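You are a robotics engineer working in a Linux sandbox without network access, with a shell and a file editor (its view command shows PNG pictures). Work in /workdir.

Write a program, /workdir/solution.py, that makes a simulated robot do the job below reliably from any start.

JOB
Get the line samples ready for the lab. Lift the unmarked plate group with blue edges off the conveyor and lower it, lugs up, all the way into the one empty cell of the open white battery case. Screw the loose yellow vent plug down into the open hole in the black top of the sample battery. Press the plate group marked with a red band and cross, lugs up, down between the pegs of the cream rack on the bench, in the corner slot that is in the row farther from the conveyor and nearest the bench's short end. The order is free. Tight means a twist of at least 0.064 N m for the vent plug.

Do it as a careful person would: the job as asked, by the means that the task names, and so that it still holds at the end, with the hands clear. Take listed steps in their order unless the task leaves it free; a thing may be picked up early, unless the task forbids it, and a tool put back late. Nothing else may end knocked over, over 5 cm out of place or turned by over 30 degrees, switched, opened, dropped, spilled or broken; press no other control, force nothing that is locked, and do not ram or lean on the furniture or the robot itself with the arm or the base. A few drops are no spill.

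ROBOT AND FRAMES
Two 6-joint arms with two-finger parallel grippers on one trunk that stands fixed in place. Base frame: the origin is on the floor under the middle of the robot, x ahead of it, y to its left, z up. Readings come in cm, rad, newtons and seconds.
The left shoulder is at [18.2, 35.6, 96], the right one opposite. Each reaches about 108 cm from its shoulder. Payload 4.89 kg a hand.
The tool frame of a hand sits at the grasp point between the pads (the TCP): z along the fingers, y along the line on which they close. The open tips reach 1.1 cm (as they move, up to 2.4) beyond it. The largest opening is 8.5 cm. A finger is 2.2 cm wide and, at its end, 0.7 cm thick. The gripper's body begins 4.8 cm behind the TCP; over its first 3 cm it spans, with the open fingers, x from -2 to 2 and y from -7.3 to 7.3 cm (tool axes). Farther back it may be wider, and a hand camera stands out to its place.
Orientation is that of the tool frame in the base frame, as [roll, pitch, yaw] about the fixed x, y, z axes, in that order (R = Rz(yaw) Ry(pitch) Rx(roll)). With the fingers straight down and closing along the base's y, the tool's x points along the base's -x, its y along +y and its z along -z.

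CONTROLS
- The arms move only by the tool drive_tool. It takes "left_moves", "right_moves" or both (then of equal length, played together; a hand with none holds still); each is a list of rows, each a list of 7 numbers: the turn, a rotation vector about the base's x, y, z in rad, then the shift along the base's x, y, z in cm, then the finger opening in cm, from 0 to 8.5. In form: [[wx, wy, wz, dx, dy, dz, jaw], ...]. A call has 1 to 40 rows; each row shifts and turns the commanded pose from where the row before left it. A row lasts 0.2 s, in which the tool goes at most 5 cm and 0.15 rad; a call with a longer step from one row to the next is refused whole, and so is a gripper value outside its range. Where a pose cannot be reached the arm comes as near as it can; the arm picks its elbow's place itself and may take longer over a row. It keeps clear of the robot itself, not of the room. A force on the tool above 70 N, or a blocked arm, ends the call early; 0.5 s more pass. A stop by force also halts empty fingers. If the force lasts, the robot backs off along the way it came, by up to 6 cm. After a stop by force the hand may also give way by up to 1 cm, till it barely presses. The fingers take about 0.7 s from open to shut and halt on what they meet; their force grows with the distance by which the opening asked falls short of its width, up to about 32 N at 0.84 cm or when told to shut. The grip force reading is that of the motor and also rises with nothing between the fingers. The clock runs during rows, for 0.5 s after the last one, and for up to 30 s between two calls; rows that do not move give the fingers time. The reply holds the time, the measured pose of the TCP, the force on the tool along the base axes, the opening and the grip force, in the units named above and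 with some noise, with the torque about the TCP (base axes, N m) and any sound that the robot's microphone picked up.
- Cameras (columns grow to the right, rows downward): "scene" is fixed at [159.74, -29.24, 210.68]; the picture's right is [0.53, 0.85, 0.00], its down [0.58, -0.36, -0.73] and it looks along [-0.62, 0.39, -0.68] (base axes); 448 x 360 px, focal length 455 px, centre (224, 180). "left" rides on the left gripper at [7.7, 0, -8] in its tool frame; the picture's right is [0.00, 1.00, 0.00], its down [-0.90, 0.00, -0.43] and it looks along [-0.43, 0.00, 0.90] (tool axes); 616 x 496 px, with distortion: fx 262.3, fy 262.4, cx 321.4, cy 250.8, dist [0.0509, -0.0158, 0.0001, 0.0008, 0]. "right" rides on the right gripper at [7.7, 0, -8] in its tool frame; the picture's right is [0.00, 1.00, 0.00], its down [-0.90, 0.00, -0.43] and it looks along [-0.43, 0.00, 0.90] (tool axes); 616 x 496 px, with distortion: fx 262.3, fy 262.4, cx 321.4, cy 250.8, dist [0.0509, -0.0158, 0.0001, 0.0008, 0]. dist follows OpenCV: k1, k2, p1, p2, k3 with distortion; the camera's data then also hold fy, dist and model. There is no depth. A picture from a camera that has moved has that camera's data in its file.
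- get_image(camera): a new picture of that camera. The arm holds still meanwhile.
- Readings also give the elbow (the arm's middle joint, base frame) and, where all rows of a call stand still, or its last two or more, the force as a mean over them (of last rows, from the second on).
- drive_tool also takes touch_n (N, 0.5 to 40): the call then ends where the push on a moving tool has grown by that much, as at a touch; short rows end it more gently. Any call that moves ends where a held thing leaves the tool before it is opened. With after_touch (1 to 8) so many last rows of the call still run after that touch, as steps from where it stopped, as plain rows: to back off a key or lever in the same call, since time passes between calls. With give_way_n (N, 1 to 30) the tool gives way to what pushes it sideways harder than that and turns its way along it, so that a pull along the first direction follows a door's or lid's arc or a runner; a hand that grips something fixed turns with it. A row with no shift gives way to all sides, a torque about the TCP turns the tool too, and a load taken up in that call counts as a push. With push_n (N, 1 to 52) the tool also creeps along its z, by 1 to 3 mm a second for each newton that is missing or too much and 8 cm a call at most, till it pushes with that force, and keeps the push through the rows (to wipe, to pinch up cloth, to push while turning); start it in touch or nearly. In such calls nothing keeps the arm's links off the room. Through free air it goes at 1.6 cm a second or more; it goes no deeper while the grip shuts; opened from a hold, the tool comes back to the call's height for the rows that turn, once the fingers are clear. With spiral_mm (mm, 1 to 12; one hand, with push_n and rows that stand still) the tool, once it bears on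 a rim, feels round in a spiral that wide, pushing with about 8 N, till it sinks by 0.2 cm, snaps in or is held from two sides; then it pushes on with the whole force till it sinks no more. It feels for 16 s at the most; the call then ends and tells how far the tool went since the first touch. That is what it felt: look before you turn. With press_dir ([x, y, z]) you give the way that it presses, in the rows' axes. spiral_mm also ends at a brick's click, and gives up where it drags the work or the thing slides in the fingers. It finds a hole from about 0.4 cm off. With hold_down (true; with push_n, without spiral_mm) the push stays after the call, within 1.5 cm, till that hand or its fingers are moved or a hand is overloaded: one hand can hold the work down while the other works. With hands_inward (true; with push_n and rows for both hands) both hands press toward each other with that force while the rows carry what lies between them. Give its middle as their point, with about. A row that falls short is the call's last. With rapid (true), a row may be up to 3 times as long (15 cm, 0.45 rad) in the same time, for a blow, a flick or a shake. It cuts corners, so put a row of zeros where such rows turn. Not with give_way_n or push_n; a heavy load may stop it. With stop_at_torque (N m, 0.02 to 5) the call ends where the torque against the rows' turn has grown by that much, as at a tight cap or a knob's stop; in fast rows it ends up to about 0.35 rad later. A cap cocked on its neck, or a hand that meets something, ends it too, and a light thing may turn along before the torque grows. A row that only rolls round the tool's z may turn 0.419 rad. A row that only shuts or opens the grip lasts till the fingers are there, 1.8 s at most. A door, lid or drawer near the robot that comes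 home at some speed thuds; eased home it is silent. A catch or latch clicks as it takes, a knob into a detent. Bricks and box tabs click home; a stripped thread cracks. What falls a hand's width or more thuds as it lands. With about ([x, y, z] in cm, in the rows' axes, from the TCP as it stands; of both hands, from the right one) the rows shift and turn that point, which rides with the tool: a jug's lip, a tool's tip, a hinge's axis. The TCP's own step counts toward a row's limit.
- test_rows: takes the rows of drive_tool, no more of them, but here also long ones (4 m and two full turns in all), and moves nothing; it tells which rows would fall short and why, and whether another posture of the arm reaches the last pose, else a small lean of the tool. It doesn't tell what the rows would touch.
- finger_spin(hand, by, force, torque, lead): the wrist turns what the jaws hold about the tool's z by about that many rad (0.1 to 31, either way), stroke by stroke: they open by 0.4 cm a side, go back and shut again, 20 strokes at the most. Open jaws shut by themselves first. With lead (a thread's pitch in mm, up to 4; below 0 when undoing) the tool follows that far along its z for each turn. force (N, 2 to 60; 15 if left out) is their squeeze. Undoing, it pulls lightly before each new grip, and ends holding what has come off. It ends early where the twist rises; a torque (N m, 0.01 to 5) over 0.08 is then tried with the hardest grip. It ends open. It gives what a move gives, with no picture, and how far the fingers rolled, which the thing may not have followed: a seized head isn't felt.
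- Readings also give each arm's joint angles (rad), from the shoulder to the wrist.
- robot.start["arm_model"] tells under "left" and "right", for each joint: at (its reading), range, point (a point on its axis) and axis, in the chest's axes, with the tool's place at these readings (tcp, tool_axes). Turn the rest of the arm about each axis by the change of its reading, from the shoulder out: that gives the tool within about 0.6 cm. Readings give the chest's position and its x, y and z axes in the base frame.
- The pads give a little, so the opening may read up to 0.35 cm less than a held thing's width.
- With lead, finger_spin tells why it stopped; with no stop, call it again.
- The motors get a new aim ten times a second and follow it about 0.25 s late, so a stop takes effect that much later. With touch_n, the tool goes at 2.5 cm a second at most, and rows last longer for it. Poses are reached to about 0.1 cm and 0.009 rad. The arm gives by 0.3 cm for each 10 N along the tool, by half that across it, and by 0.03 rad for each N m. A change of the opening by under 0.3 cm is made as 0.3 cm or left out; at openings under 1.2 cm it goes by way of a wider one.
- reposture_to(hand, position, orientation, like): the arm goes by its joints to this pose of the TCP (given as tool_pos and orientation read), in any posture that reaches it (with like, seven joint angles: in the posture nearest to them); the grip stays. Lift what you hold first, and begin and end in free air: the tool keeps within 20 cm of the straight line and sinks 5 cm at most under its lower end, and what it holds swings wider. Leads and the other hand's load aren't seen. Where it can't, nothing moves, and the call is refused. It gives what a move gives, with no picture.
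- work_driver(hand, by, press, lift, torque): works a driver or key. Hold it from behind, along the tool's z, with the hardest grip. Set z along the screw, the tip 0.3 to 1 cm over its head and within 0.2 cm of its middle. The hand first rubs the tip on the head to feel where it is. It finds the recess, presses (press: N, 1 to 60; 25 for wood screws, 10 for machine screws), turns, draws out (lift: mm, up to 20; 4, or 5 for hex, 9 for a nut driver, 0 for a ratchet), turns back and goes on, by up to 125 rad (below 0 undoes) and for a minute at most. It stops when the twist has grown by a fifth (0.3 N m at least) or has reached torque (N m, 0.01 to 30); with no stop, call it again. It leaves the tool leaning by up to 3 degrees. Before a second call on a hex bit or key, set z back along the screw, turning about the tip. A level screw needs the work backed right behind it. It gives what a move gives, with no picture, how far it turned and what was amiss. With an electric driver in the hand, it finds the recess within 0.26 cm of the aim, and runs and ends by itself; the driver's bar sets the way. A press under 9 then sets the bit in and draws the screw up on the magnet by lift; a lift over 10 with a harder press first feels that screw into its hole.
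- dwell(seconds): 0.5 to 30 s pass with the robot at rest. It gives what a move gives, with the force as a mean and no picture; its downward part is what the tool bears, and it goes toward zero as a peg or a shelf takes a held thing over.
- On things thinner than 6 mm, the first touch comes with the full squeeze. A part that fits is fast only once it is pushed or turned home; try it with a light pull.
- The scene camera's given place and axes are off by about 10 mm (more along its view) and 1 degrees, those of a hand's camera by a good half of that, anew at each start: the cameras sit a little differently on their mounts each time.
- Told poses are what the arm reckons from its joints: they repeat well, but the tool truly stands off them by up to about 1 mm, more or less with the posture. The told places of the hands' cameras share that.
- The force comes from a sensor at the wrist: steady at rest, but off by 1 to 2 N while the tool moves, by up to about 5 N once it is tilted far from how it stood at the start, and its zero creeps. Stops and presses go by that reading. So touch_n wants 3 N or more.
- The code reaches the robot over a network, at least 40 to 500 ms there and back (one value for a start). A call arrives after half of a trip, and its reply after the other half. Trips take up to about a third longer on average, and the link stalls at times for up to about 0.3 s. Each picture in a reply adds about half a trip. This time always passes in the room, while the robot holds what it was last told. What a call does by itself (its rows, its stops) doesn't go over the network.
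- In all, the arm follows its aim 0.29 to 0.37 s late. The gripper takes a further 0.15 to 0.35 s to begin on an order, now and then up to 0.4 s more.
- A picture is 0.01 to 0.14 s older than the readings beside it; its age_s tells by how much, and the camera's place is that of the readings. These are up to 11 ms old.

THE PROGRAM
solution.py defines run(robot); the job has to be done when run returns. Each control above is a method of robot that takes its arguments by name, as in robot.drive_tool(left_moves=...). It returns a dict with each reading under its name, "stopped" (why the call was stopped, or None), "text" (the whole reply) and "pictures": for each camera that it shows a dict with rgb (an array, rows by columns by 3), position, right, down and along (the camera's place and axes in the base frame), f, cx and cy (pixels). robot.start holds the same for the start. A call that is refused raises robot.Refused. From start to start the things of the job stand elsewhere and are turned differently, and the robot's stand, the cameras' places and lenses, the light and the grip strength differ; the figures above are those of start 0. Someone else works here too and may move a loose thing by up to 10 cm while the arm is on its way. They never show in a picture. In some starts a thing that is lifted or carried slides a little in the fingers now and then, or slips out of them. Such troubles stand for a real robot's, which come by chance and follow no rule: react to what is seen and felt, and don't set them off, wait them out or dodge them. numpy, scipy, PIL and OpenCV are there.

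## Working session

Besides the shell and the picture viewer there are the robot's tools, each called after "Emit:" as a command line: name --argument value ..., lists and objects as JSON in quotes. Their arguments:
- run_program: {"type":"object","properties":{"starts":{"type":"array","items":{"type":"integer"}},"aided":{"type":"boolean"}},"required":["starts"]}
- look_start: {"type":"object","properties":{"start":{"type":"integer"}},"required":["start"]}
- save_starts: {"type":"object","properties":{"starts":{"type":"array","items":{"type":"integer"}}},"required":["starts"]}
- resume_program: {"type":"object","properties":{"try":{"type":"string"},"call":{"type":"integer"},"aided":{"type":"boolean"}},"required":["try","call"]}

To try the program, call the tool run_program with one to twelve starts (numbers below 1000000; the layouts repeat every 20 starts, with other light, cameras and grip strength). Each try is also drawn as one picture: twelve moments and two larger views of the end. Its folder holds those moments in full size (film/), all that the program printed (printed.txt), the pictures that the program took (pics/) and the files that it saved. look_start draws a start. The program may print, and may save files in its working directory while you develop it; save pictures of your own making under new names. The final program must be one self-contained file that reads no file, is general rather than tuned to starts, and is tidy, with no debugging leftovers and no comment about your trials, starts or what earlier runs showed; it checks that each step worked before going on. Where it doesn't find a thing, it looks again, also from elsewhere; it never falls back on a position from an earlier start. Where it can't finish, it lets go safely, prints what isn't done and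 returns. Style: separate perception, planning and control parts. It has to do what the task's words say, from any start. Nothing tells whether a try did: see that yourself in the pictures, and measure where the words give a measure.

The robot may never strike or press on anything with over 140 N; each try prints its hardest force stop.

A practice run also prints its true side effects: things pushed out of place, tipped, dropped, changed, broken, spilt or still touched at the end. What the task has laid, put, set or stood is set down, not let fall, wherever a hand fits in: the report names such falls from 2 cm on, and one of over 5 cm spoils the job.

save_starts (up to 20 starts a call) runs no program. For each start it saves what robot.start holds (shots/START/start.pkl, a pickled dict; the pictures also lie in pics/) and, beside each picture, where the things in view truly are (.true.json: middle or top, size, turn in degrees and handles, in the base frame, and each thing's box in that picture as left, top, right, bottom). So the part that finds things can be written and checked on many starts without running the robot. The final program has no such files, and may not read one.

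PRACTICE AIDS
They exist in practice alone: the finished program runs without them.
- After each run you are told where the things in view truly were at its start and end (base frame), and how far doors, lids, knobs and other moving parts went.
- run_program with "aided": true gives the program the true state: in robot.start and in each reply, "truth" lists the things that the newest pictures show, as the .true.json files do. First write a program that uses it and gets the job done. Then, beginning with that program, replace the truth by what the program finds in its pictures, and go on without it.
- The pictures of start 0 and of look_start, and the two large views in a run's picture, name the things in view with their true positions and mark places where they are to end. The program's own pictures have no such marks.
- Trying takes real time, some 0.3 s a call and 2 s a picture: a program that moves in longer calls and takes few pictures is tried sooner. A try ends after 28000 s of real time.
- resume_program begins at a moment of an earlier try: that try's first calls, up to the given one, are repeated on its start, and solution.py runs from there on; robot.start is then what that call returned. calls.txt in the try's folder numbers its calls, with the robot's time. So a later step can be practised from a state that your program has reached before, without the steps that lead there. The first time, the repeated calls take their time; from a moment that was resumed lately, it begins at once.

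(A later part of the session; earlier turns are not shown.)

```bash
cd /workdir; cat dev/s1_geom.py dev/s3_plan.py dev/s3b_grips.py
```

```text
"""Gets the line samples ready for the lab.

The program has four parts: the sizes of the things and of the robot, perception, planning and control.
The job at the end of the file puts them together. Lengths are in cm, angles in degrees, forces in N.
"""
import itertools
from contextlib import contextmanager, suppress
from dataclasses import dataclass, field, replace
from functools import cache, cached_property

import cv2
import numpy as np
from scipy.ndimage import gaussian_filter, maximum_filter
from scipy.optimize import least_squares
from scipy.sparse.csgraph import dijkstra
from scipy.spatial.distance import cdist
from scipy.spatial.transform import Rotation

# ======================================================================================================
# Sizes and small helpers
# ======================================================================================================

UP = np.array([0.0, 0.0, 1.0])
BENCH_Z, BELT_Z = 90.0, 92.0

GROUP = np.array([11.8, 3.8, 13.3])          # body of a plate group: length, thickness, height
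LUG_X, LUG_WIDTH, LUG_HEIGHT = 4.35, 1.2, 1.8
CASE = np.array([27.7, 12.9, 16.0])
CASE_FLOOR, CELLS, PITCH = 0.4, 6, 4.54      # the vent holes have the pitch of the cells
BATTERY = np.array([28.4, 13.7, 17.4])
PLUG_RADIUS, PLUG_HEIGHT = 1.35, 1.6
PLUG_TRAVEL = 0.35                           # so far the thread draws a plug down
RACK, RACK_PLATE = np.array([36.4, 31.2, 5.6]), 0.8
RIM_Z, PEG_Z = BENCH_Z + CASE[2], BENCH_Z + RACK[2]


class Trouble(Exception):
    """A step did not work out; the message says what was seen or felt."""


class DeadEnd(Trouble):
    """A trouble that doing the same again at once would not cure."""


@contextmanager
def attempting(what):
    """Prints a trouble and goes on after the block."""
    try:
        yield
    except Trouble as trouble:
        print(f'Trying to {what}: {trouble}.')


def direction(heading):
    a = np.radians(heading)
    return np.array([np.cos(a), np.sin(a), 0.0])


def bearing(vector):
    return float(np.degrees(np.arctan2(vector[1], vector[0])))


def wrap(angle, period=360.0):
    return (angle + period / 2) % period - period / 2


def turn(heading):
    return Rotation.from_euler('z', heading, degrees=True).as_matrix()


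def pitched(heading, pitch):
    return Rotation.from_euler('ZY', [heading, pitch], degrees=True).as_matrix()


def at_height(point, z):
    return np.array([point[0], point[1], z], float)


def sind(angle):
    return np.sin(np.radians(angle))


def cosd(angle):
    return np.cos(np.radians(angle))


@dataclass
class Pose:
    """A tool pose whose fingers close level: they lean from straight down by `tilt` toward `heading`."""
    point: np.ndarray
    heading: float
    tilt: float

    @classmethod
    def of(cls, point, axes, near_heading):
        heading = near_heading + wrap(bearing(axes[:, 1]) - 90 - near_heading)
        return cls(point, heading, float(np.degrees(np.arctan2(axes[:, 2] @ direction(heading), -axes[2, 2]))))

    @property
    def axes(self):
        return pitched(self.heading, 180 - self.tilt)

    def shifted(self, shift):
        return replace(self, point=self.point + shift)

    def drawn_back(self, distance):
        return self.shifted(-distance * self.axes[:, 2])

    def turned_about(self, centre, angle):
        return Pose(centre + turn(angle) @ (self.point - centre), self.heading + angle, self.tilt)


@dataclass
class Box:
    """A box: the middle of its foot, the heading of its first side, its size, its corners' radius and how it leans."""
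    foot: np.ndarray
    heading: float
    size: np.ndarray
    rounding: float = 0.0
    lean: np.ndarray = field(default_factory=lambda: np.eye(3))

    @classmethod
    def of(cls, foot, axes, size):
        heading = bearing(axes[:, 1]) - 90
        return cls(foot, heading, size, lean=turn(-heading) @ axes)

    @classmethod
    def around(cls, middle, axes, size):
        return cls.of(middle - axes[:, 2] * size[2] / 2, axes, size)

    @property
    def axes(self):
        return turn(self.heading) @ self.lean

    @property
    def middle(self):
        return self.point(0, 0, self.size[2] / 2)

    @property
    def bottom(self):
        return self.middle[2] - np.abs(self.axes[2]) @ self.size / 2

    @property
    def tilt(self):
        return float(np.degrees(np.arccos(np.clip(self.lean[2, 2], -1, 1))))

    @property
    def end_for_end(self):
        return Box.around(self.middle, self.axes * [-1, 1, -1], self.size)

    def point(self, x, y=0.0, z=0.0):
        return self.foot + self.axes @ [x, y, z]

    def shifted(self, shift):
        return replace(self, foot=self.foot + shift)

    def facing(self, heading):
        spin = turn(heading - self.heading)
        return replace(self, heading=heading, lean=spin.T @ self.lean @ spin)

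    def distance(self, points):
        d = np.abs((points - self.foot) @ self.axes - [0, 0, self.size[2] / 2]) - np.asarray(self.size) / 2
        flat = d[..., :2] + self.rounding
        flat = np.linalg.norm(np.maximum(flat, 0), axis=-1) + np.minimum(flat.max(axis=-1), 0) - self.rounding
        return np.hypot(np.maximum(flat, 0), np.maximum(d[..., 2], 0)) + np.minimum(np.maximum(flat, d[..., 2]), 0)

    def clearance(self, obstacles):
        shares = np.array(list(itertools.product(np.linspace(-0.5, 0.5, 5), (-0.5, 0.5), np.linspace(0, 1, 5))))
        return min(obstacle.distance(self.foot + shares * self.size @ self.axes.T).min() for obstacle in obstacles)


# ======================================================================================================
# Planning: reach and clearance
# ======================================================================================================

ARM_BASE = np.array([6.0, -42.0, 96.0])      # of the right arm; the left arm is its mirror image
UPPER_ARM, FOREARM, WRIST_OFFSET, WRIST_LINK, TOOL_LENGTH = 42.5, 39.2, 13.4, 10.0, 24.2
JOINT_LOW = np.array([-2.967, -1.658, 0.035, -1.152, -2.967, -3.054])
JOINT_HIGH = np.array([2.967, 1.955, 2.862, 4.765, 2.967, 3.054])
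CAMERA_PLACE = np.array([7.7, 0.0, -8.0])
VIA_HEIGHTS, VIA_DISTANCES = (115, 119, 123, 127, 132), (0, 4, 12, 28)


def tip_reach(gap):
    """How far the finger tips reach beyond the TCP at this opening."""
    return np.sqrt(5.75 ** 2 - (gap / 2 - 0.55) ** 2) - 3.3


def hand_spheres(gap, tips=True):
    """The hand as rows (x, y, z, radius) in the tool frame."""
    e, y = tip_reach(gap), gap / 2
    side = [(x, y + 0.7, e - 3.0, 0.7) for x in (-0.5, 0.5)] + [(x, y + 1.2, e - 4.3, 0.8) for x in (-1.2, 1.2)]
    side += [(0, y + 2.1, e - 4.7, 1.3), (0, 4.2 + y / 2, -4.8, 1.0), (0, 5.9 + y / 8, -7.2, 1.1), (0, 2.5, -8.5, 2.3)]
    side += [(-4.4, 1.15, z, 1.35) for z in (-9.2, -11.0)] + [(2.2, 1.5, -9.5, 1.6)]
    if tips:
        side += [(x, y + out, e - back, out) for x in (-0.7, 0.7) for out, back in ((0.45, 0.45), (0.6, 1.6))]
    middle = [(0, 0, -7.0, 2.2), (0, 0, -12.5, 4.3), (0, 0, -16.0, 4.2), (0, 0, -20.0, 4.3), (0, 0, -24.2, 4.3),
              (0, 0, -28.0, 4.3), (8.3, 0, -9.5, 2.0), (5.5, 0, -11.3, 1.0)]
    return np.array(side + [(x, -y, z, r) for x, y, z, r in side] + middle)


@dataclass
class Posture:
    slack: np.ndarray       # how much farther the arm could stretch; below zero where it cannot take the pose
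    roll: np.ndarray        # the last joint, in rad
    links: np.ndarray       # the arm as spheres, one set for each pose


def posture(hand, points, axes):
    """Solves the arm, elbow up, for many tool poses at once."""
    mirror = np.array([1.0, -1.0 if hand == 'left' else 1.0, 1.0])
    axes = axes * mirror[:, None] * mirror
    wrist = points * mirror - ARM_BASE - TOOL_LENGTH * axes[:, :, 2]
    pan = np.arctan2(wrist[:, 1], wrist[:, 0]) - np.arcsin(
        WRIST_OFFSET / np.maximum(np.hypot(wrist[:, 0], wrist[:, 1]), WRIST_OFFSET))
    plane = Rotation.from_rotvec(pan[:, None] * UP).as_matrix()
    out, side = plane[:, :, 0], plane[:, :, 1]
    q = plane.transpose(0, 2, 1) @ axes
    swing = np.arctan2(-q[:, 0, 2], -q[:, 2, 2])
    r = (wrist * out).sum(1) - WRIST_LINK * np.cos(swing)
    z = wrist[:, 2] + WRIST_LINK * np.sin(swing)
    span = np.hypot(r, z)
    bend = np.arccos(np.clip((span ** 2 - UPPER_ARM ** 2 - FOREARM ** 2) / (2 * UPPER_ARM * FOREARM), -1, 1))
    lift = np.arctan2(r, z) - np.arctan2(FOREARM * np.sin(bend), UPPER_ARM + FOREARM * np.cos(bend))
    roll = np.arctan2(q[:, 1, 0], q[:, 1, 1])
    joints = np.stack([pan, lift, np.maximum(bend, 0.1), lift + bend - swing, np.arccos(q[:, 1, 2]), roll], 1)
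    usable = ((joints > JOINT_LOW + 0.05) & (joints < JOINT_HIGH - 0.05)).all(1) & (np.abs(q[:, 1, 2]) < 0.95)
    elbow = UPPER_ARM * (np.sin(lift)[:, None] * out + np.cos(lift)[:, None] * UP)
    end = r[:, None] * out + z[:, None] * UP
    tubes = [(13.8 * side, elbow + 13.8 * side, 5.2, 10), (elbow + 2 * side, elbow + 15 * side, 5.7, 4),
             (elbow + 0.7 * side, end + 0.7 * side, 4.0, 12), (end - 3 * side, end + 13 * side, 4.2, 6),
             (1.38 * (end + WRIST_OFFSET * side) - 0.38 * wrist, wrist, 4.2, 6)]
    links = []
    for a, b, radius, count in tubes:
        centres = (a[:, None] + np.linspace(0, 1, count)[:, None] * (b - a)[:, None] + ARM_BASE) * mirror
        links.append(np.concatenate([centres, np.full((len(a), count, 1), radius)], 2))
    return Posture(np.where(usable, UPPER_ARM + FOREARM - span, -99.0), roll, np.concatenate(links, 1))


def stacked(poses):
    angles = [[pose.heading, 180 - pose.tilt] for pose in poses]
    return np.array([pose.point for pose in poses]), Rotation.from_euler('ZY', angles, degrees=True).as_matrix()


def body(hand, poses, spheres):
    """Slack of the arm, and the spheres of arm and hand, at each of the poses."""
    points, axes = stacked(poses)
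    arm = posture(hand, points, axes)
    placed = np.repeat(spheres[None], len(poses), 0)
    placed[:, :, :3] = points[:, None] + spheres[:, :3] @ axes.transpose(0, 2, 1)
    return arm, np.concatenate([arm.links, placed], 1)


def gaps(hand, poses, spheres, obstacles):
    """The arm's posture at each of the poses, and its clearance there from each of the obstacles."""
    arm, parts = body(hand, poses, spheres)
    rows = parts.reshape(-1, 4)
    each = [(obstacle.distance(rows[:, :3]) - rows[:, 3]).reshape(len(poses), -1).min(1) for obstacle in obstacles]
    return arm, np.array(each + [np.full(len(poses), 99.0)])


def room(hand, poses, spheres, obstacles):
    arm, each = gaps(hand, poses, spheres, obstacles)
    return arm, each.min(0)


def assess(hand, poses, spheres, obstacles):
    """The least slack of the arm and the least clearance from the obstacles along a path."""
    arm, clearance = room(hand, poses, spheres, obstacles)
    return arm.slack.min() if np.all(np.abs(np.diff(arm.roll)) < 2.0) else -99.0, clearance.min()


def between(start, goal, step=2.0, angle=6.0):
    """Poses along a straight move, without its start."""
    count = int(max(1, np.ceil(np.linalg.norm(goal.point - start.point) / step),
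                    np.ceil(np.hypot(goal.heading - start.heading, goal.tilt - start.tilt) / angle)))
    return [Pose(start.point + t * (goal.point - start.point), start.heading + t * (goal.heading - start.heading),
                 start.tilt + t * (goal.tilt - start.tilt)) for t in np.arange(1, count + 1) / count]


def along(waypoints, step=2.0, angle=6.0):
    return [pose for a, b in zip(waypoints, waypoints[1:]) for pose in between(a, b, step, angle)]


def arm_base(hand):
    return ARM_BASE * [1, -1 if hand == 'left' else 1, 1]


def unwound(hand, pose):
    """The same pose, with its heading counted so that the wrist need not turn through its stop."""
    out = pose.point - arm_base(hand)
    ahead = bearing(out) + (1 if hand == 'left' else -1) * np.degrees(np.arctan2(WRIST_OFFSET, np.hypot(*out[:2])))
    return replace(pose, heading=ahead + wrap(pose.heading - ahead))


@dataclass
class Spheres:
    """An obstacle made of rows (x, y, z, radius)."""
    rows: np.ndarray

    def distance(self, points):
        return (cdist(points, self.rows[:, :3]) - self.rows[:, 3]).min(1)


def route(hand, start, goal, spheres, obstacles, keep_low=False, margin=2.5):
    """The shortest free way to the goal, through higher and nearer places. A load is kept low, not to fall far."""
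    ends = stacked([start, goal])[0]
    at_ends = gaps(hand, [start, goal], spheres, obstacles)[1] - 0.2
    if at_ends[:, 1].min() < -1.2:
        raise Trouble(f'something stands where the {hand} hand has to go')

    def free(poses):
        arm, each = gaps(hand, poses, spheres, obstacles)
        needed = (at_ends[:, None] + 0.2 * (cdist(stacked(poses)[0], ends) - 10).clip(0)).min(2).clip(None, margin)
        return (arm.slack > 0.1) & (each >= needed).all(0), arm.roll

    @cache
    def passable(a, b):
        good, roll = free(between(nodes[a], nodes[b]))
        return good.all() and np.all(np.abs(np.diff(roll)) < 2.0)

    points = [at_height(end - inward * direction(bearing(end - arm_base(hand))), max(height, end[2]))
              for end, height, inward in itertools.product(ends, VIA_HEIGHTS, VIA_DISTANCES)]
    rings = [(max(VIA_HEIGHTS[0], ends[:, 2].min()), 5)] + keep_low * list(itertools.product(ends[:, 2], (9, 18)))
    points += [at_height(end + away * direction(heading), height)
               for end, (height, away), heading in itertools.product(ends, rings, range(0, 360, 45))]
    vias = [replace(way, point=point) for point in points for way in (start, goal)]
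    nodes = [start, goal, *itertools.compress(vias, free(vias)[0])]
    states = np.array([[*node.point, 0.1 * node.heading, 0.1 * node.tilt] for node in nodes])
    toll = 0.5 + keep_low * (states[:, 2] - ends[:, 2].min()) / 8
    costs = cdist(states, states) * (toll[:, None] + toll) + 3.0
    while True:
        before, path = dijkstra(costs, indices=0, return_predecessors=True)[1], [1]
        while path[0] > 0:
            path.insert(0, before[path[0]])
        if path[0] < 0 and margin > 1:
            return route(hand, start, goal, spheres, obstacles, keep_low, 0.8)
        if path[0] < 0:
            raise Trouble(f'no free way for the {hand} hand')
        blocked = next((leg for leg in zip(path, path[1:]) if not passable(*leg)), None)
        if blocked is None:
            return [nodes[k] for k in path[1:]]
        costs[blocked] = np.inf


def viewpoint(hand, target, heading, tilt, distance, spheres, obstacles, screens):
    """A pose near the one asked for from which the hand's camera sees the target beyond the fingers."""
    ray = np.array([-sind(13), 0.0, cosd(13)])
    screens = [screen for screen in screens if screen.distance(target) > 0.2]
    options = itertools.product(range(-10, 65, 5), (0, 15, -15, 30, -30, 50, -50, 75, -75), (0, 4, 8, 14, 22))
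    for lean, swing, back in sorted(options, key=lambda o: abs(o[0]) + 0.7 * abs(o[1]) + 2 * o[2]):
        pose = Pose(target, heading + swing, tilt + lean)
< truncated lines 353-401 >


@dataclass
class Move:
    """A thing is gripped and brought to a target: through the air, or with the hand on `path` and without a lift."""
    thing: Box
    grip: Grip
    target: Box = None
    path: list = None


def face_grip(tilt, ahead, depth, opening=WIDE):
    """A grip on the faces of a group. The TCP is `ahead` of its middle and `depth` below the top of its plates."""
    merit = 2 * depth - 2 * (tilt < 0) - 15 * (opening < WIDE)
    return Grip(Pose(np.array([ahead, 0, GROUP[2] - depth]), 0, tilt), GROUP[1], opening, merit)


def lug_pose(lug_top, heading, tilt, depth, gap=LUG_WIDTH):
    """The pose at which the lowest corners of the finger tips are `depth` below the top of a lug."""
    tips = Pose(lug_top + (1.1 * sind(tilt) - depth) * UP + sind(tilt) * direction(heading), heading, tilt)
    return tips.drawn_back(tip_reach(gap))


def lug_grip(side, heading, tilt, flipped):
    grip = Grip(lug_pose(np.array([side * LUG_X, 0, WITH_LUGS[2]]), heading, tilt, 1.2), LUG_WIDTH, LUG_OPEN)
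    return grip.flipped if flipped else grip


def plug_pose(foot, heading, tilt):
    """The pose at which the finger tips end just above the foot of a vent plug."""
    reach = tip_reach(2 * PLUG_RADIUS)
    height, short = reach * cosd(tilt) + 1.1 * sind(tilt) + 0.2, max(0, reach * sind(tilt) - 0.6)
    return Pose(foot + height * UP - short * direction(heading), heading, tilt)


def plug_grip(tilt, short=0.0):
    return Grip(plug_pose(-short * END, 0, tilt), 2 * PLUG_RADIUS, PLUG_OPEN + 1, -12 * short)


def turning_grip(tilt, height):
    """A grip across a plug that has fallen over. The finger tips end just beyond its axis, `height` above its foot."""
    return Grip(Pose(height * UP, 0, tilt).drawn_back(tip_reach(2 * PLUG_RADIUS) - 0.5), 2 * PLUG_RADIUS, PLUG_OPEN + 1)


# These grips keep the palm and the knuckles off the lugs. Those for the belt leave the far lug free for the other hand.
BENCH_GRIPS = [face_grip(side * tilt, side * ahead, depth, opening) for opening in (WIDE, NARROW) for side in (1, -1)
               for tilt, ahead, depth in ((20, 0.3, 2.3), (15, 0.0, 2.3), (8, 0.0, 2.3), (20, -0.3, 1.3),
                                          (15, -0.2, 1.3), (35, -0.3, 0.5), (10, 0.0, 0.5))]
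BELT_GRIPS = [face_grip(50 + k, -1.1 - 0.05 * k, 0.6 - 0.03 * k) for k in range(6)]
FALLEN_GROUP_GRIPS = BENCH_GRIPS + [BELT_GRIPS[0], BELT_GRIPS[0].flipped]
FALLEN_PLUG_GRIPS = [plug_grip(0), turning_grip(135, 0.25)] + [turning_grip(tilt, 0.8) for tilt in (60, 75, 90, 180)]
FALLEN_PLUG_GRIPS += [grip.flipped for grip in FALLEN_PLUG_GRIPS]
FETCHING_GRIPS = [plug_grip(tilt, short) for tilt in (0, 20, 35, 50) for short in (0.0, 0.5, 1.0)]
FETCHING_GRIPS += [grip.flipped for grip in FETCHING_GRIPS]


def both_ways(box):
    return [box, box.facing(box.heading + 180)]


def best_of(options):
    """From pairs of a merit and a plan, the best plan or None."""
    return max(options, key=lambda option: option[0], default=(0, None))[1]


def plan_transfer(hand, grips, things, targets, obstacles):
    """A move whose grip can both lift the thing, given in its equal attitudes, and lower it to one of the targets."""
    def usable(grip, boxes, rise):
        rated = [(box, *grip.assess(hand, box, rise, obstacles)) for box in boxes]
        return [(box, slack, clearance) for box, slack, clearance in rated if slack > 0.5 and clearance > 0.3]

    options = []
    for grip in grips:
        sources = usable(grip, things, 8)
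        ends = usable(grip, targets, 10) if sources else []
        for (thing, *at_source), (target, *at_target) in itertools.product(sources, ends):
            slack, clearance = np.minimum(at_source, at_target)
            swing = abs(grip.pose(hand, thing).heading - grip.pose(hand, target).heading)
            merit = grip.merit + 10 * min(clearance, 1.2) + 2 * min(slack, 3) - 0.02 * swing
            options.append((merit, Move(thing, grip, target)))
    return best_of(options)


def plan_belt_grip(hand, group, conveyor, obstacles):
    """A grip for the group, or None. The closing fingers may turn it back in line with the prongs."""
    skew = np.clip(wrap(conveyor.heading - group.heading, 180), -10, 10)
    for way, share, grip in itertools.product(both_ways(group), (0, 0.5, 1), BELT_GRIPS):
        source = way.facing(way.heading + share * skew)
        slack, clearance = grip.assess(hand, source, 0, obstacles)
        if slack > 0.4 and clearance > 0.8:
            return Move(source, grip)
    return None


def plan_drag(hand, group, conveyor, obstacles):
    """For a group beyond reach: a grip at its near end that draws it nearer along the prongs, or None."""
    outward = direction(conveyor.heading)
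    way, options = DRAG_WAY + (group.foot - conveyor.foot) @ outward, []
    for tilt, short, skew in itertools.product(range(40, 59, 2), (5.5, 5.9, 6.3), (0, -4, 4)):
        local = Pose(np.array([-short, 0, GROUP[2] - 0.9]), conveyor.heading + skew - group.heading, tilt)
        grip = Grip(local, GROUP[1], WIDE)
        first = grip.pose(hand, group)
        path = [Pose(first.point + 0.8 * UP * (0 < d < way) - d * outward, first.heading, first.tilt - 2 * d)
                for d in np.linspace(0, way, 9)]
        slack, clearance = assess(hand, path, hand_spheres(WIDE), obstacles)
        if way > 1 and slack > 0 and clearance > 0.3 and grip.suits(group):
            merit = min(slack, 0.6) + min(slack, clearance - 0.5, 0.6) - 0.3 * short - 0.04 * abs(skew)
            options.append((merit, Move(group, grip, group.shifted(-way * outward), path[1:])))
    return best_of(options)


def stood_up(group, share):
    """The group turned about the lower edge of its foot, by a share of the way to upright."""
    roll = np.arctan2(group.axes[2, 1], group.axes[2, 2])
    edge = -np.sign(roll) * GROUP[1] / 2 * SIDE
    axes = group.axes @ Rotation.from_rotvec(-share * roll * END).as_matrix()
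    return Box.of(group.point(*edge) - axes @ edge, axes, group.size)


def plan_by_lug(hand, boxes, sides, tilts, obstacles):
    """A move that leads a group through the boxes by one lug, or None. The lug may turn between the fingers."""
    least = min(boxes[0].clearance(obstacles), 0.3) - 0.2
    if min(box.clearance(obstacles) for box in boxes) < least:
        return None
    options = []
    for side, heading, tilt, flipped, lag in itertools.product(sides, (90, -90), tilts, (False, True), (0, 0.5, 1)):
        grips = [lug_grip(side, heading, tilt * (1 - lag * share), flipped) for share in np.linspace(0, 1, len(boxes))]
        path = [grip.pose(hand, box) for grip, box in zip(grips, boxes)]
        poses = [path[0].shifted(4 * UP), *path, path[-1].shifted(4 * UP)]
        slack, clearance = assess(hand, poses, hand_spheres(LUG_OPEN), obstacles)
        if slack > 0.5 and clearance > 0.3 and grips[0].suits(boxes[0]):
            merit = 10 * min(clearance, 0.8) + min(slack, 3) - 4 * lag - 0.05 * tilt
            options.append((merit, Move(boxes[0], grips[0], boxes[-1], path[1:])))
    return best_of(options)


def plan_stand_up(hand, group, obstacles):
    """For a group that lies on a face. If there is no room beyond its foot, it is drawn along as it rises."""
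    lugward = direction(bearing(group.axes[:, 2]))
    for way in (0, 3, 6):
        boxes = [stood_up(group, share).shifted(way * min(1, 2 * share) * lugward) for share in np.linspace(0, 1, 10)]
        if move := plan_by_lug(hand, boxes, (1, -1), (45, 60, 75), obstacles):
            return move
    return None


def plan_pull(hand, group, open_place, obstacles):
    """For a group that stands too near a wall for the fingers: draws it along its length toward an open place."""
    ahead = (open_place - group.foot) @ group.axes[:, 0]
    side = np.sign(ahead)
    for way in np.arange(3, abs(ahead) + 3, 3):
        boxes = [group.shifted(side * d * direction(group.heading) + 0.3 * UP * (0 < d < way))
                 for d in np.arange(0, way + 1, 1.5)]
        if plan_transfer(hand, BENCH_GRIPS, both_ways(boxes[-1]), both_ways(boxes[-1]), obstacles):
            return plan_by_lug(hand, boxes, [side], (0, 15, 30), obstacles)
    return None


def plan_push_along(hand, group, line, way, obstacles):
    """A move in which the shut fingers come down behind a lying group and push it along the line, or None."""
    plates = replace(group, size=GROUP)
    behind = plates.middle - (np.abs(line @ plates.axes) @ GROUP / 2) * line
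    edge = Box(at_height(behind, BENCH_Z + 2.5), bearing(line), GROUP)
    for tilt, heading, gap in itertools.product((0, 15, 30, 45), range(0, 360, 90), (3.0, 2.5, 2.0)):
        grip = Grip(Pose(-gap * END, heading, tilt).drawn_back(tip_reach(0)), 0, 0)
        first = grip.pose(hand, edge)
        path = between(first, first.shifted((way + gap - 1) * line))
        if min(*assess(hand, between(first.shifted(7 * UP), first), hand_spheres(0), obstacles + [plates]),
               *assess(hand, path + [path[-1].shifted(5 * UP)], hand_spheres(0), obstacles)) > 0.3:
            return Move(edge, grip, group.shifted(way * line), path)
    return None


def plan_push(hand, group, obstacles, good):
    """For a group that lies in a corner: the shortest push that brings it to a `good` place, or None."""
    least = min(group.clearance(obstacles), 0.3) - 0.2
    lines = [side * direction(bearing(axis)) for axis in group.axes.T[::2] if abs(axis[2]) < 0.2 for side in (1, -1)]
    for way, line in itertools.product((4, 8, 12, 16), lines):
        if min(group.shifted(d * line).clearance(obstacles) for d in range(0, way + 1, 2)) > least:
            move = plan_push_along(hand, group, line, way, obstacles)
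            if move and good(move.target):
                return move
    return None


def plan_plug_shift(hand, plug, places, obstacles):
    """A plug on its top is laid on its side, and one on its side is put down so nearly upright that it tips onto its
    foot. Where there is no room for that, it is gripped anyhow and only taken to a more open place."""
    def transfer(grips, source, lean):
        middle = (PLUG_RADIUS * sind(lean) + PLUG_HEIGHT / 2 * cosd(lean)) * UP
        attitudes = [source.facing(source.heading + swing) for swing in range(0, 360, 15)]
        targets = [Box.around(box.foot + middle, pitched(heading, lean), box.size)
                   for box in places for heading in range(0, 360, 30)]
        return plan_transfer(hand, grips, attitudes, targets, obstacles)

    return (plug.tilt > 45 and transfer(FALLEN_PLUG_GRIPS, plug, 90 if plug.tilt > 135 else 42)
            or transfer(FETCHING_GRIPS, Box(at_height(plug.middle, plug.bottom), 0, plug.size), 0))


def plan_lift(hand, grip, height):
    """The steepest way up; an arm at full stretch has to come nearer as it rises."""
    path, way = [], 0.0
    for rise in np.linspace(0, height, int(height / 2) + 2)[1:]:
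        poses = [grip.shifted(rise * UP - (way + more) * direction(grip.heading)) for more in np.arange(0, 12, 0.25)]
        steps = np.argmax(room(hand, poses, hand_spheres(WIDE), [])[0].slack > min(0.2 + 0.1 * rise, 1.0))
        path.append(poses[steps])
        way += 0.25 * steps
    return path


def plan_lug_grip(hand, group, seat_z, hover, obstacles):
    """Heading and tilt for the second hand, which takes the group by the lug that is farther from the first."""
    lug = group.point(LUG_X, 0, WITH_LUGS[2])
    for tilt, side in itertools.product(range(0, 45, 5), (90, -90)):
        grip = unwound(hand, lug_pose(lug, group.heading + side, tilt, 1.0))
        poses = [grip.shifted(3 * UP).drawn_back(3), grip.shifted(hover * UP), grip]
        seated = grip.shifted((seat_z - group.foot[2]) * UP)
        slack, clearance = assess(hand, poses, hand_spheres(LUG_OPEN), obstacles)
        if min(slack, assess(hand, [seated], hand_spheres(LUG_OPEN), [])[0]) > 1.0 and clearance > 0.3:
            return grip.heading, tilt
    raise Trouble('the second hand cannot reach the lug')


def battery_parts(battery, open_vent=None):
    """The battery as obstacles: its case, its lid, its plugs and its terminals."""
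    lid = Box(battery.point(0, 0, CASE[2] - 0.4), battery.heading, at_height(BATTERY, 1.5))
    parts = [Box(battery.foot, battery.heading, CASE), lid]
    parts += [Box(battery.point(x, VENT_Y, BATTERY[2]), 0, LOOSE_PLUG.size, PLUG_RADIUS)
              for x in CELL_X if x != open_vent]
    return parts + [Box(battery.point(x, -4.3, BATTERY[2]), 0, (2.4, 2.4, 2.3), 1.2) for x in (-11.5, 11.5)]


@dataclass
class PlugPlan:
    pick: Move
    first: float            # each stroke turns the hand from this heading ...
    last: float             # ... clockwise to this one

    @property
    def tilt(self):
        return self.pick.grip.local.tilt


def plan_plug(hand, plug, hole, obstacles):
    """The least tilt that lets the hand both pick the upright plug up and turn it in its hole, or None."""
    options = []
    for tilt in range(0, 50, 5) if plug.tilt < 15 else []:
        headings = bearing(hole - arm_base(hand)) + np.arange(-75, 76, 5)
        arm, clearance = room(hand, [plug_pose(hole + z * UP, h, tilt) for z in (0, 2.5) for h in headings],
                              hand_spheres(PLUG_OPEN), obstacles)
        free = ((arm.slack > 0.5) & (clearance > 0.1)).reshape(2, -1).all(0)
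        spells = itertools.groupby(zip(headings, free), lambda pair: pair[1])
        stroke = max(([h for h, _ in spell] for ok, spell in spells if ok), key=len, default=[0])
        headings = bearing(plug.foot - arm_base(hand)) + np.arange(-150, 151, 10)
        rises = np.arange(1, max(hole[2] - plug.foot[2], 0) + 6, 3)
        arm, clearance = room(hand, [plug_pose(plug.foot + z * UP, h, tilt) for z in rises for h in headings],
                              hand_spheres(PLUG_OPEN + 1), obstacles)
        clearance = np.where(arm.slack > 0.5, clearance, -9).reshape(-1, len(headings)).min(0)
        best = (np.minimum(clearance, 3) - 0.005 * np.abs(headings - stroke[-1])).argmax()
        middle, half = np.mean(stroke), min(35, np.ptp(stroke) / 2)
        if half >= 10 and clearance[best] > 0.4:
            merit = min(half, 25) + 10 * min(clearance[best], 1.2) - 0.3 * tilt
            pick = Move(plug.facing(headings[best]), plug_grip(tilt))
            options.append((merit, PlugPlan(pick, middle + half, middle - half)))
    return best_of(options)


def furniture(rack, conveyor):
    """The bench, the conveyor with its prongs and machine, and the post between the two."""
    boxes = [Box(np.array([110.0, 0.0, 0.0]), 0, (160, 240, BENCH_Z - 0.5))]
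    if conveyor:
        boxes += [Box(conveyor.point(0, 0, -10), conveyor.heading, (28, 300, 11.5)),
                  Box(conveyor.point(3, 54), conveyor.heading, (24, 60, 35)),
                  Box(conveyor.point(-25, 40, -10), conveyor.heading, (20, 40, 19))]
    if conveyor and rack:
        boxes.append(Box(rack.foot + turn(conveyor.heading) @ [25, 5, 0], conveyor.heading, (8, 8, 120)))
    return boxes
```

```bash
cd /workdir; sed -n 175,190p dev/s3_plan.py; sed -n 1,50p dev/s3b_grips.py; cat dev/s4_ctrl.py dev/s5a_place.py
```

```text
def viewpoint(hand, target, heading, tilt, distance, spheres, obstacles, screens):
    """A pose near the one asked for from which the hand's camera sees the target beyond the fingers."""
    ray = np.array([-sind(13), 0.0, cosd(13)])
    screens = [screen for screen in screens if screen.distance(target) > 0.2]
    options = itertools.product(range(-10, 65, 5), (0, 15, -15, 30, -30, 50, -50, 75, -75), (0, 4, 8, 14, 22))
    for lean, swing, back in sorted(options, key=lambda o: abs(o[0]) + 0.7 * abs(o[1]) + 2 * o[2]):
        pose = Pose(target, heading + swing, tilt + lean)
        sight = target - np.linspace(4, distance + back, 12)[:, None] * (pose.axes @ ray)
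        if all(screen.distance(sight).min() > 1.2 for screen in screens):
            pose = unwound(hand, replace(pose, point=sight[-1] - pose.axes @ CAMERA_PLACE))
            slack, clearance = assess(hand, [pose], spheres, obstacles)
            if slack > 2 and clearance > 3.5:
                return pose
    raise Trouble(f'the {hand} hand finds no place to look from')


# ======================================================================================================
# Planning: grips
# ======================================================================================================

WIDE, NARROW, PLUG_OPEN, LUG_OPEN = 7.0, 4.8, 3.7, 3.0    # finger openings round a group, the plug and a lug
LUG_DEPTH = 1.1
DRAG_WAY = 5.5                               # so far a group can be drawn toward the edge of the belt and still stand
GROUP_SPHERES = np.array([(x, 0, z, 2.6) for x in (-4.3, -1.4, 1.4, 4.3) for z in (1.2, 3.5, 6, 8.5, 11, 13.2)])


@dataclass
class Grip:
    """The tool's pose in a thing's own frame, the width that the fingers close on, and their opening before."""
    local: Pose
    width: float
    opening: float
    merit: float = 0.0

    @property
    def hold(self):
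        return Hold.of(np.zeros(3), np.eye(3), self.local.point, self.local.axes)

    @property
    def flipped(self):
        """The same grip with the hand rolled by half a turn."""
        return replace(self, local=Pose(self.local.point, self.local.heading + 180, -self.local.tilt))

    def pose(self, hand, thing):
        return unwound(hand, Pose.of(thing.point(*self.local.point), thing.axes @ self.local.axes, 0.0))

    def suits(self, thing):
        """The fingers close level, so they only get round what leans little across them."""
        return abs((thing.axes @ self.local.axes)[2, 1]) < 0.13 * (self.opening - self.width)

    def assess(self, hand, thing, rise, obstacles):
        """Slack and clearance on the way down to the thing."""
        if not self.suits(thing):
            return -99.0, -99.0
        poses = [self.pose(hand, thing).shifted(z * UP) for z in range(0, rise + 1, 2)]
        return assess(hand, poses, hand_spheres(self.opening), obstacles)


@dataclass
class Move:
    """A thing is gripped and brought to a target: through the air, or with the hand on `path` and without a lift."""
    thing: Box
    grip: Grip
    target: Box = None
    path: list = None

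# ======================================================================================================
# Control
# ======================================================================================================

class Arm:
    """One arm. The robot takes steps, not places, so each move starts from the measured pose."""

    def __init__(self, robot, hand, readings):
        self.robot, self.hand, self.readings = robot, hand, readings
        self.jaw = 8.5

    def reading(self, name):
        return np.array(self.readings[f'{self.hand}_{name}'], float)

    @property
    def frame(self):
        return self.reading('tool_pos'), Rotation.from_euler('xyz', self.reading('orientation')).as_matrix()

    @property
    def pose(self):
        return unwound(self.hand, Pose.of(*self.frame, 0.0))

    @property
    def gap(self):
        return float(self.reading('finger_gap'))

    @property
    def load(self):
        return np.array([self.reading('contact_force'), self.reading('ft_torque')])

    def holds(self, width):
        return self.jaw < width - 0.3 and -0.45 < self.gap - width < 0.3

    def call(self, control, **arguments):
        try:
            self.readings.update(getattr(self.robot, control)(**arguments))
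        except self.robot.Refused as refusal:
            raise Trouble(f'the robot refused a move: {refusal}') from refusal

    def drive(self, turns, shifts, **options):
        """Plays rows; returns whether an asked-for touch ended them."""
        rows = np.c_[turns, shifts, np.full(len(shifts), self.jaw)]
        for first in range(0, len(rows), 40):
            self.call('drive_tool', **{f'{self.hand}_moves': rows[first:first + 40].tolist()}, **options)
            stopped = self.readings['stopped']
            if stopped and 'touch_n' in options and 'as was asked' in stopped:
                return True
            if stopped:
                raise Trouble(f'the {self.hand} hand {stopped}')
        return False

    def follow(self, points, axes, **options):
        turns = Rotation.from_matrix(axes[1:] @ axes[:-1].transpose(0, 2, 1)).as_rotvec()
        return self.drive(turns, np.diff(points, axis=0), **options)

    def move(self, waypoints, step=4.5, **options):
        points, axes = stacked([self.pose, *along([self.pose, *waypoints], step, min(7.0, 2 * step + 1))])
        axes[0] = self.frame[1]
        return self.follow(points, axes, **options)

    def reach(self, waypoints, step=4.5, tolerance=0.1):
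        """Moves through free air and makes sure of the end."""
        def miss():
            return np.linalg.norm(self.pose.point - waypoints[-1].point)

        self.move(waypoints, step)
        if tolerance < miss() < 1.5:
            self.move(waypoints[-1:], step)
        if miss() > max(tolerance, 0.4):
            raise Trouble(f'the {self.hand} hand fell {miss():.1f} cm short of its aim')

    def shift(self, vector, step=1.0, **options):
        count = int(np.linalg.norm(vector) / step) + 1
        return self.drive(np.zeros((count, 3)), np.tile(vector / count, (count, 1)), **options)

    def meets(self, vector, force, step=0.3):
        """Feels its way along the vector; returns whether something stops it, twice at the same place."""
        end, line, left = self.frame[0] + vector, vector / np.linalg.norm(vector), np.inf
        while self.shift(vector, step, touch_n=force):
            before, left = left, (end - self.frame[0]) @ line
            if before - left < 0.15 or left < 0.05:
                return True
            vector = left * line
        return False

    def grip(self, jaw):
        self.jaw = jaw
        self.drive(np.zeros((4, 3)), np.zeros((4, 3)))


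# ======================================================================================================
# The workplace: what has been seen, and how the hands get about in it
# ======================================================================================================

PARKED = {'left': Pose(np.array([38.0, 55.0, 130.0]), 0, 0), 'right': Pose(np.array([38.0, -40.0, 130.0]), 0, 0)}
SURVEY = {  # x, y, z, heading, tilt: views of the hand's side of the room that overlap and differ in direction
    'right': [(50, -20, 136, 0, 0), (48, -8, 130, 75, -15), (66, -6, 126, 45, 0),
              (80, -30, 128, 0, 15), (70, -36, 130, -60, 10), (52, -16, 127, -115, -10)],
    'left': [(52, 26, 134, 0, 0), (50, 14, 128, -115, -15), (64, 20, 126, -55, -10),
             (66, 24, 126, 70, -5), (76, 32, 125, 35, 25), (80, 46, 124, 0, 25)]}
IN_SIGHT = {'right': [SAMPLE_BATTERY, OPEN_CASE, RED_GROUP, PEG_RACK, LOOSE_PLUG], 'left': [OPEN_CASE, BLUE_GROUP]}
CARRIED = (RED_GROUP, BLUE_GROUP, LOOSE_PLUG)
CLOSE_LOOKS = {  # the height looked at, the distance, the tilt, and the headings from the arm's own direction
    RED_GROUP: (10, 23, 10, (65, 0)), BLUE_GROUP: (9, 23, 35, (8, 33)), OPEN_CASE: (16, 24, 0, (-20, 45)),
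    PEG_RACK: (1.2, 27, 0, (-30, 40)), LOOSE_PLUG: (1, 24, 5, (-30, 30)), SAMPLE_BATTERY: (18, 23, 0, (-40, 40))}


def other(hand):
    return 'left' if hand == 'right' else 'right'


class Workplace:
    def __init__(self, robot):
        readings = dict(robot.start)
        self.robot = robot
        self.arms = {hand: Arm(robot, hand, readings) for hand in PARKED}
        self.cameras = {hand: Camera() for hand in PARKED}
        self.shapes = {hand: hand_spheres(8.5) for hand in PARKED}
        self.surveys = {hand: 0 for hand in PARKED}
        self.places, self.first_places = {}, {}

    @property
    def conveyor(self):
        """The conveyor is known by the place and the heading of the group that stood on it."""
        return self.first_places.get(BLUE_GROUP)

    def open_places(self, kind):
        """The places between the things on the bench that have the most room round them."""
        feet = [box.foot for box in self.first_places.values() if box.foot[2] == BENCH_Z]
        between_feet = [a + share * (b - a) for a, b in itertools.combinations(feet, 2) for share in (0.25, 0.5, 0.75)]
        points = feet + between_feet
        return sorted(points, key=lambda point: -min(solid.distance(point) for solid in self.solids(kind)))[:3]

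    def screens(self, *without):
        return [box for kind, box in self.places.items() if kind not in (PEG_RACK, LOOSE_PLUG, *without)]

    def solids(self, *without):
        return [part for kind, box in self.places.items() if kind not in without
                for part in (battery_parts(box) if kind is SAMPLE_BATTERY else [box])]

    def obstacles(self, hand, *without):
        second = body(other(hand), [self.arms[other(hand)].pose], self.shapes[other(hand)])[1][0]
        return furniture(self.places.get(PEG_RACK), self.conveyor) + self.solids(*without) + [Spheres(second)]

    def go(self, hand, goal, step=4.5, tolerance=1.0, load=None):
        arm = self.arms[hand]
        way = route(hand, arm.pose, unwound(hand, goal), self.shapes[hand], self.obstacles(hand, load), bool(load))
        for via in way[:-1]:
            arm.reach([via], step, 1.5)
        arm.reach(way[-1:], step, tolerance)

    def open(self, hand, jaw):
        """Sets the opening of an empty hand for its next move."""
        self.arms[hand].jaw = jaw
        self.shapes[hand] = hand_spheres(jaw)

    def park(self, hand):
        if np.linalg.norm(self.arms[hand].pose.point - PARKED[hand].point) > 2:
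            self.go(hand, PARKED[hand])

    def picture(self, hand):
        view = View(self.robot.get_image(camera=hand)['pictures'][hand], self.arms[hand].gap)
        view.mount(self.cameras[hand].error)
        return view

    def survey(self, hand, kinds):
        """Looks over the hand's side of the room, each time from other places; returns the pictures."""
        self.park(other(hand))
        self.open(hand, 8.5)
        again, views = self.surveys[hand], []
        self.surveys[hand] += 1
        for *point, heading, tilt in SURVEY[hand]:
            shift = min(again, 1) * (2 * UP + 5 * direction(180 + 35 * (again % 5 - 2)))
            with suppress(Trouble):
                self.go(hand, Pose(np.array(point) + shift, heading + 5 * ((again + 2) % 5 - 2), tilt))
                views.append(self.picture(hand))
        if not again:
            self.cameras[hand].calibrate(views)
        for kind in kinds:
            self.note(kind, kind.find(views, self.screens(kind)))
        return views

    def note(self, kind, box):
        """Keeps the place of a thing; without a place, forgets it."""
        if box is None:
            self.places.pop(kind, None)
            return
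        if kind is not SAMPLE_BATTERY:
            box = min(both_ways(box), key=lambda way: abs(wrap(way.heading - bearing(box.foot))))
        self.places[kind] = box
        self.first_places.setdefault(kind, box)

    def look(self, hand, target, distance, tilt, headings, screens):
        views = []
        for heading in headings:
            self.go(hand, viewpoint(hand, target, bearing(target - arm_base(hand)) + heading, tilt, distance,
                                    self.shapes[hand], self.obstacles(hand), screens))
            views.append(self.picture(hand))
        return views

    def locate(self, hand, kind, spot=lambda box: box.foot):
        """The exact place of a thing and close pictures of it. What has gone from its place is searched for anew."""
        height, distance, tilt, headings = CLOSE_LOOKS[kind]
        self.park(other(hand))
        for attempt in range(4):
            screens = self.screens(kind)
            if kind not in self.places:
                views = self.survey(hand, [kind])
                if kind not in self.places and kind in CARRIED:
                    self.note_fallen(kind, views)
            if box := self.places.get(kind):
                views = self.look(hand, spot(box) + height * box.axes[:, 2], distance, tilt,
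                                  np.add(headings, 6 * attempt * (-1) ** attempt), screens)
                box = kind.refit(views, box, screens)
                self.note(kind, box or kind.find(views, screens))
                if box:
                    return self.places[kind], views
        raise DeadEnd(f'the {kind.name} was not found')

    def trace(self, hand, kind, foot):
        """Looks for a thing that has fallen from `foot`. Until it is found, the hands keep out of where it may be."""
        self.park(other(hand))
        self.places[kind] = Box(at_height(foot, BENCH_Z), 0, (32, 32, foot[2] + kind.size[2] - BENCH_Z), 16)
        views, middle = [], at_height(foot, (foot[2] + BENCH_Z + kind.size[2]) / 2)
        for heading in (0, 50, -50, 100, -100):
            with suppress(Trouble):
                views += self.look(hand, middle, 27, 5, [heading], [])
        self.note_fallen(kind, views, foot[:2] - 26, foot[:2] + 26)

    def note_fallen(self, kind, views, low=(25, -70), high=(125, 80)):
        space = Space(views, self.solids(kind, PEG_RACK, LOOSE_PLUG), low, high)
        self.note(kind, find_fallen(kind, space) if views else None)

    def confirm(self, kind, views, screens=()):
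        """Makes sure by a last look, as far as it shows, that a thing still stands where it was found."""
        box = self.places[kind]
        fit = kind.fit(views, box, [*self.screens(kind), *screens], 0.55)
        if fit.samples < kind.least_samples:
            return box
        if fit.score < 0.8 * kind.least_score or np.linalg.norm(fit.point - box.foot) > 0.8:
            raise Trouble(f'the {kind.name} does not show where it stood')
        return fit.box(kind.size)
```

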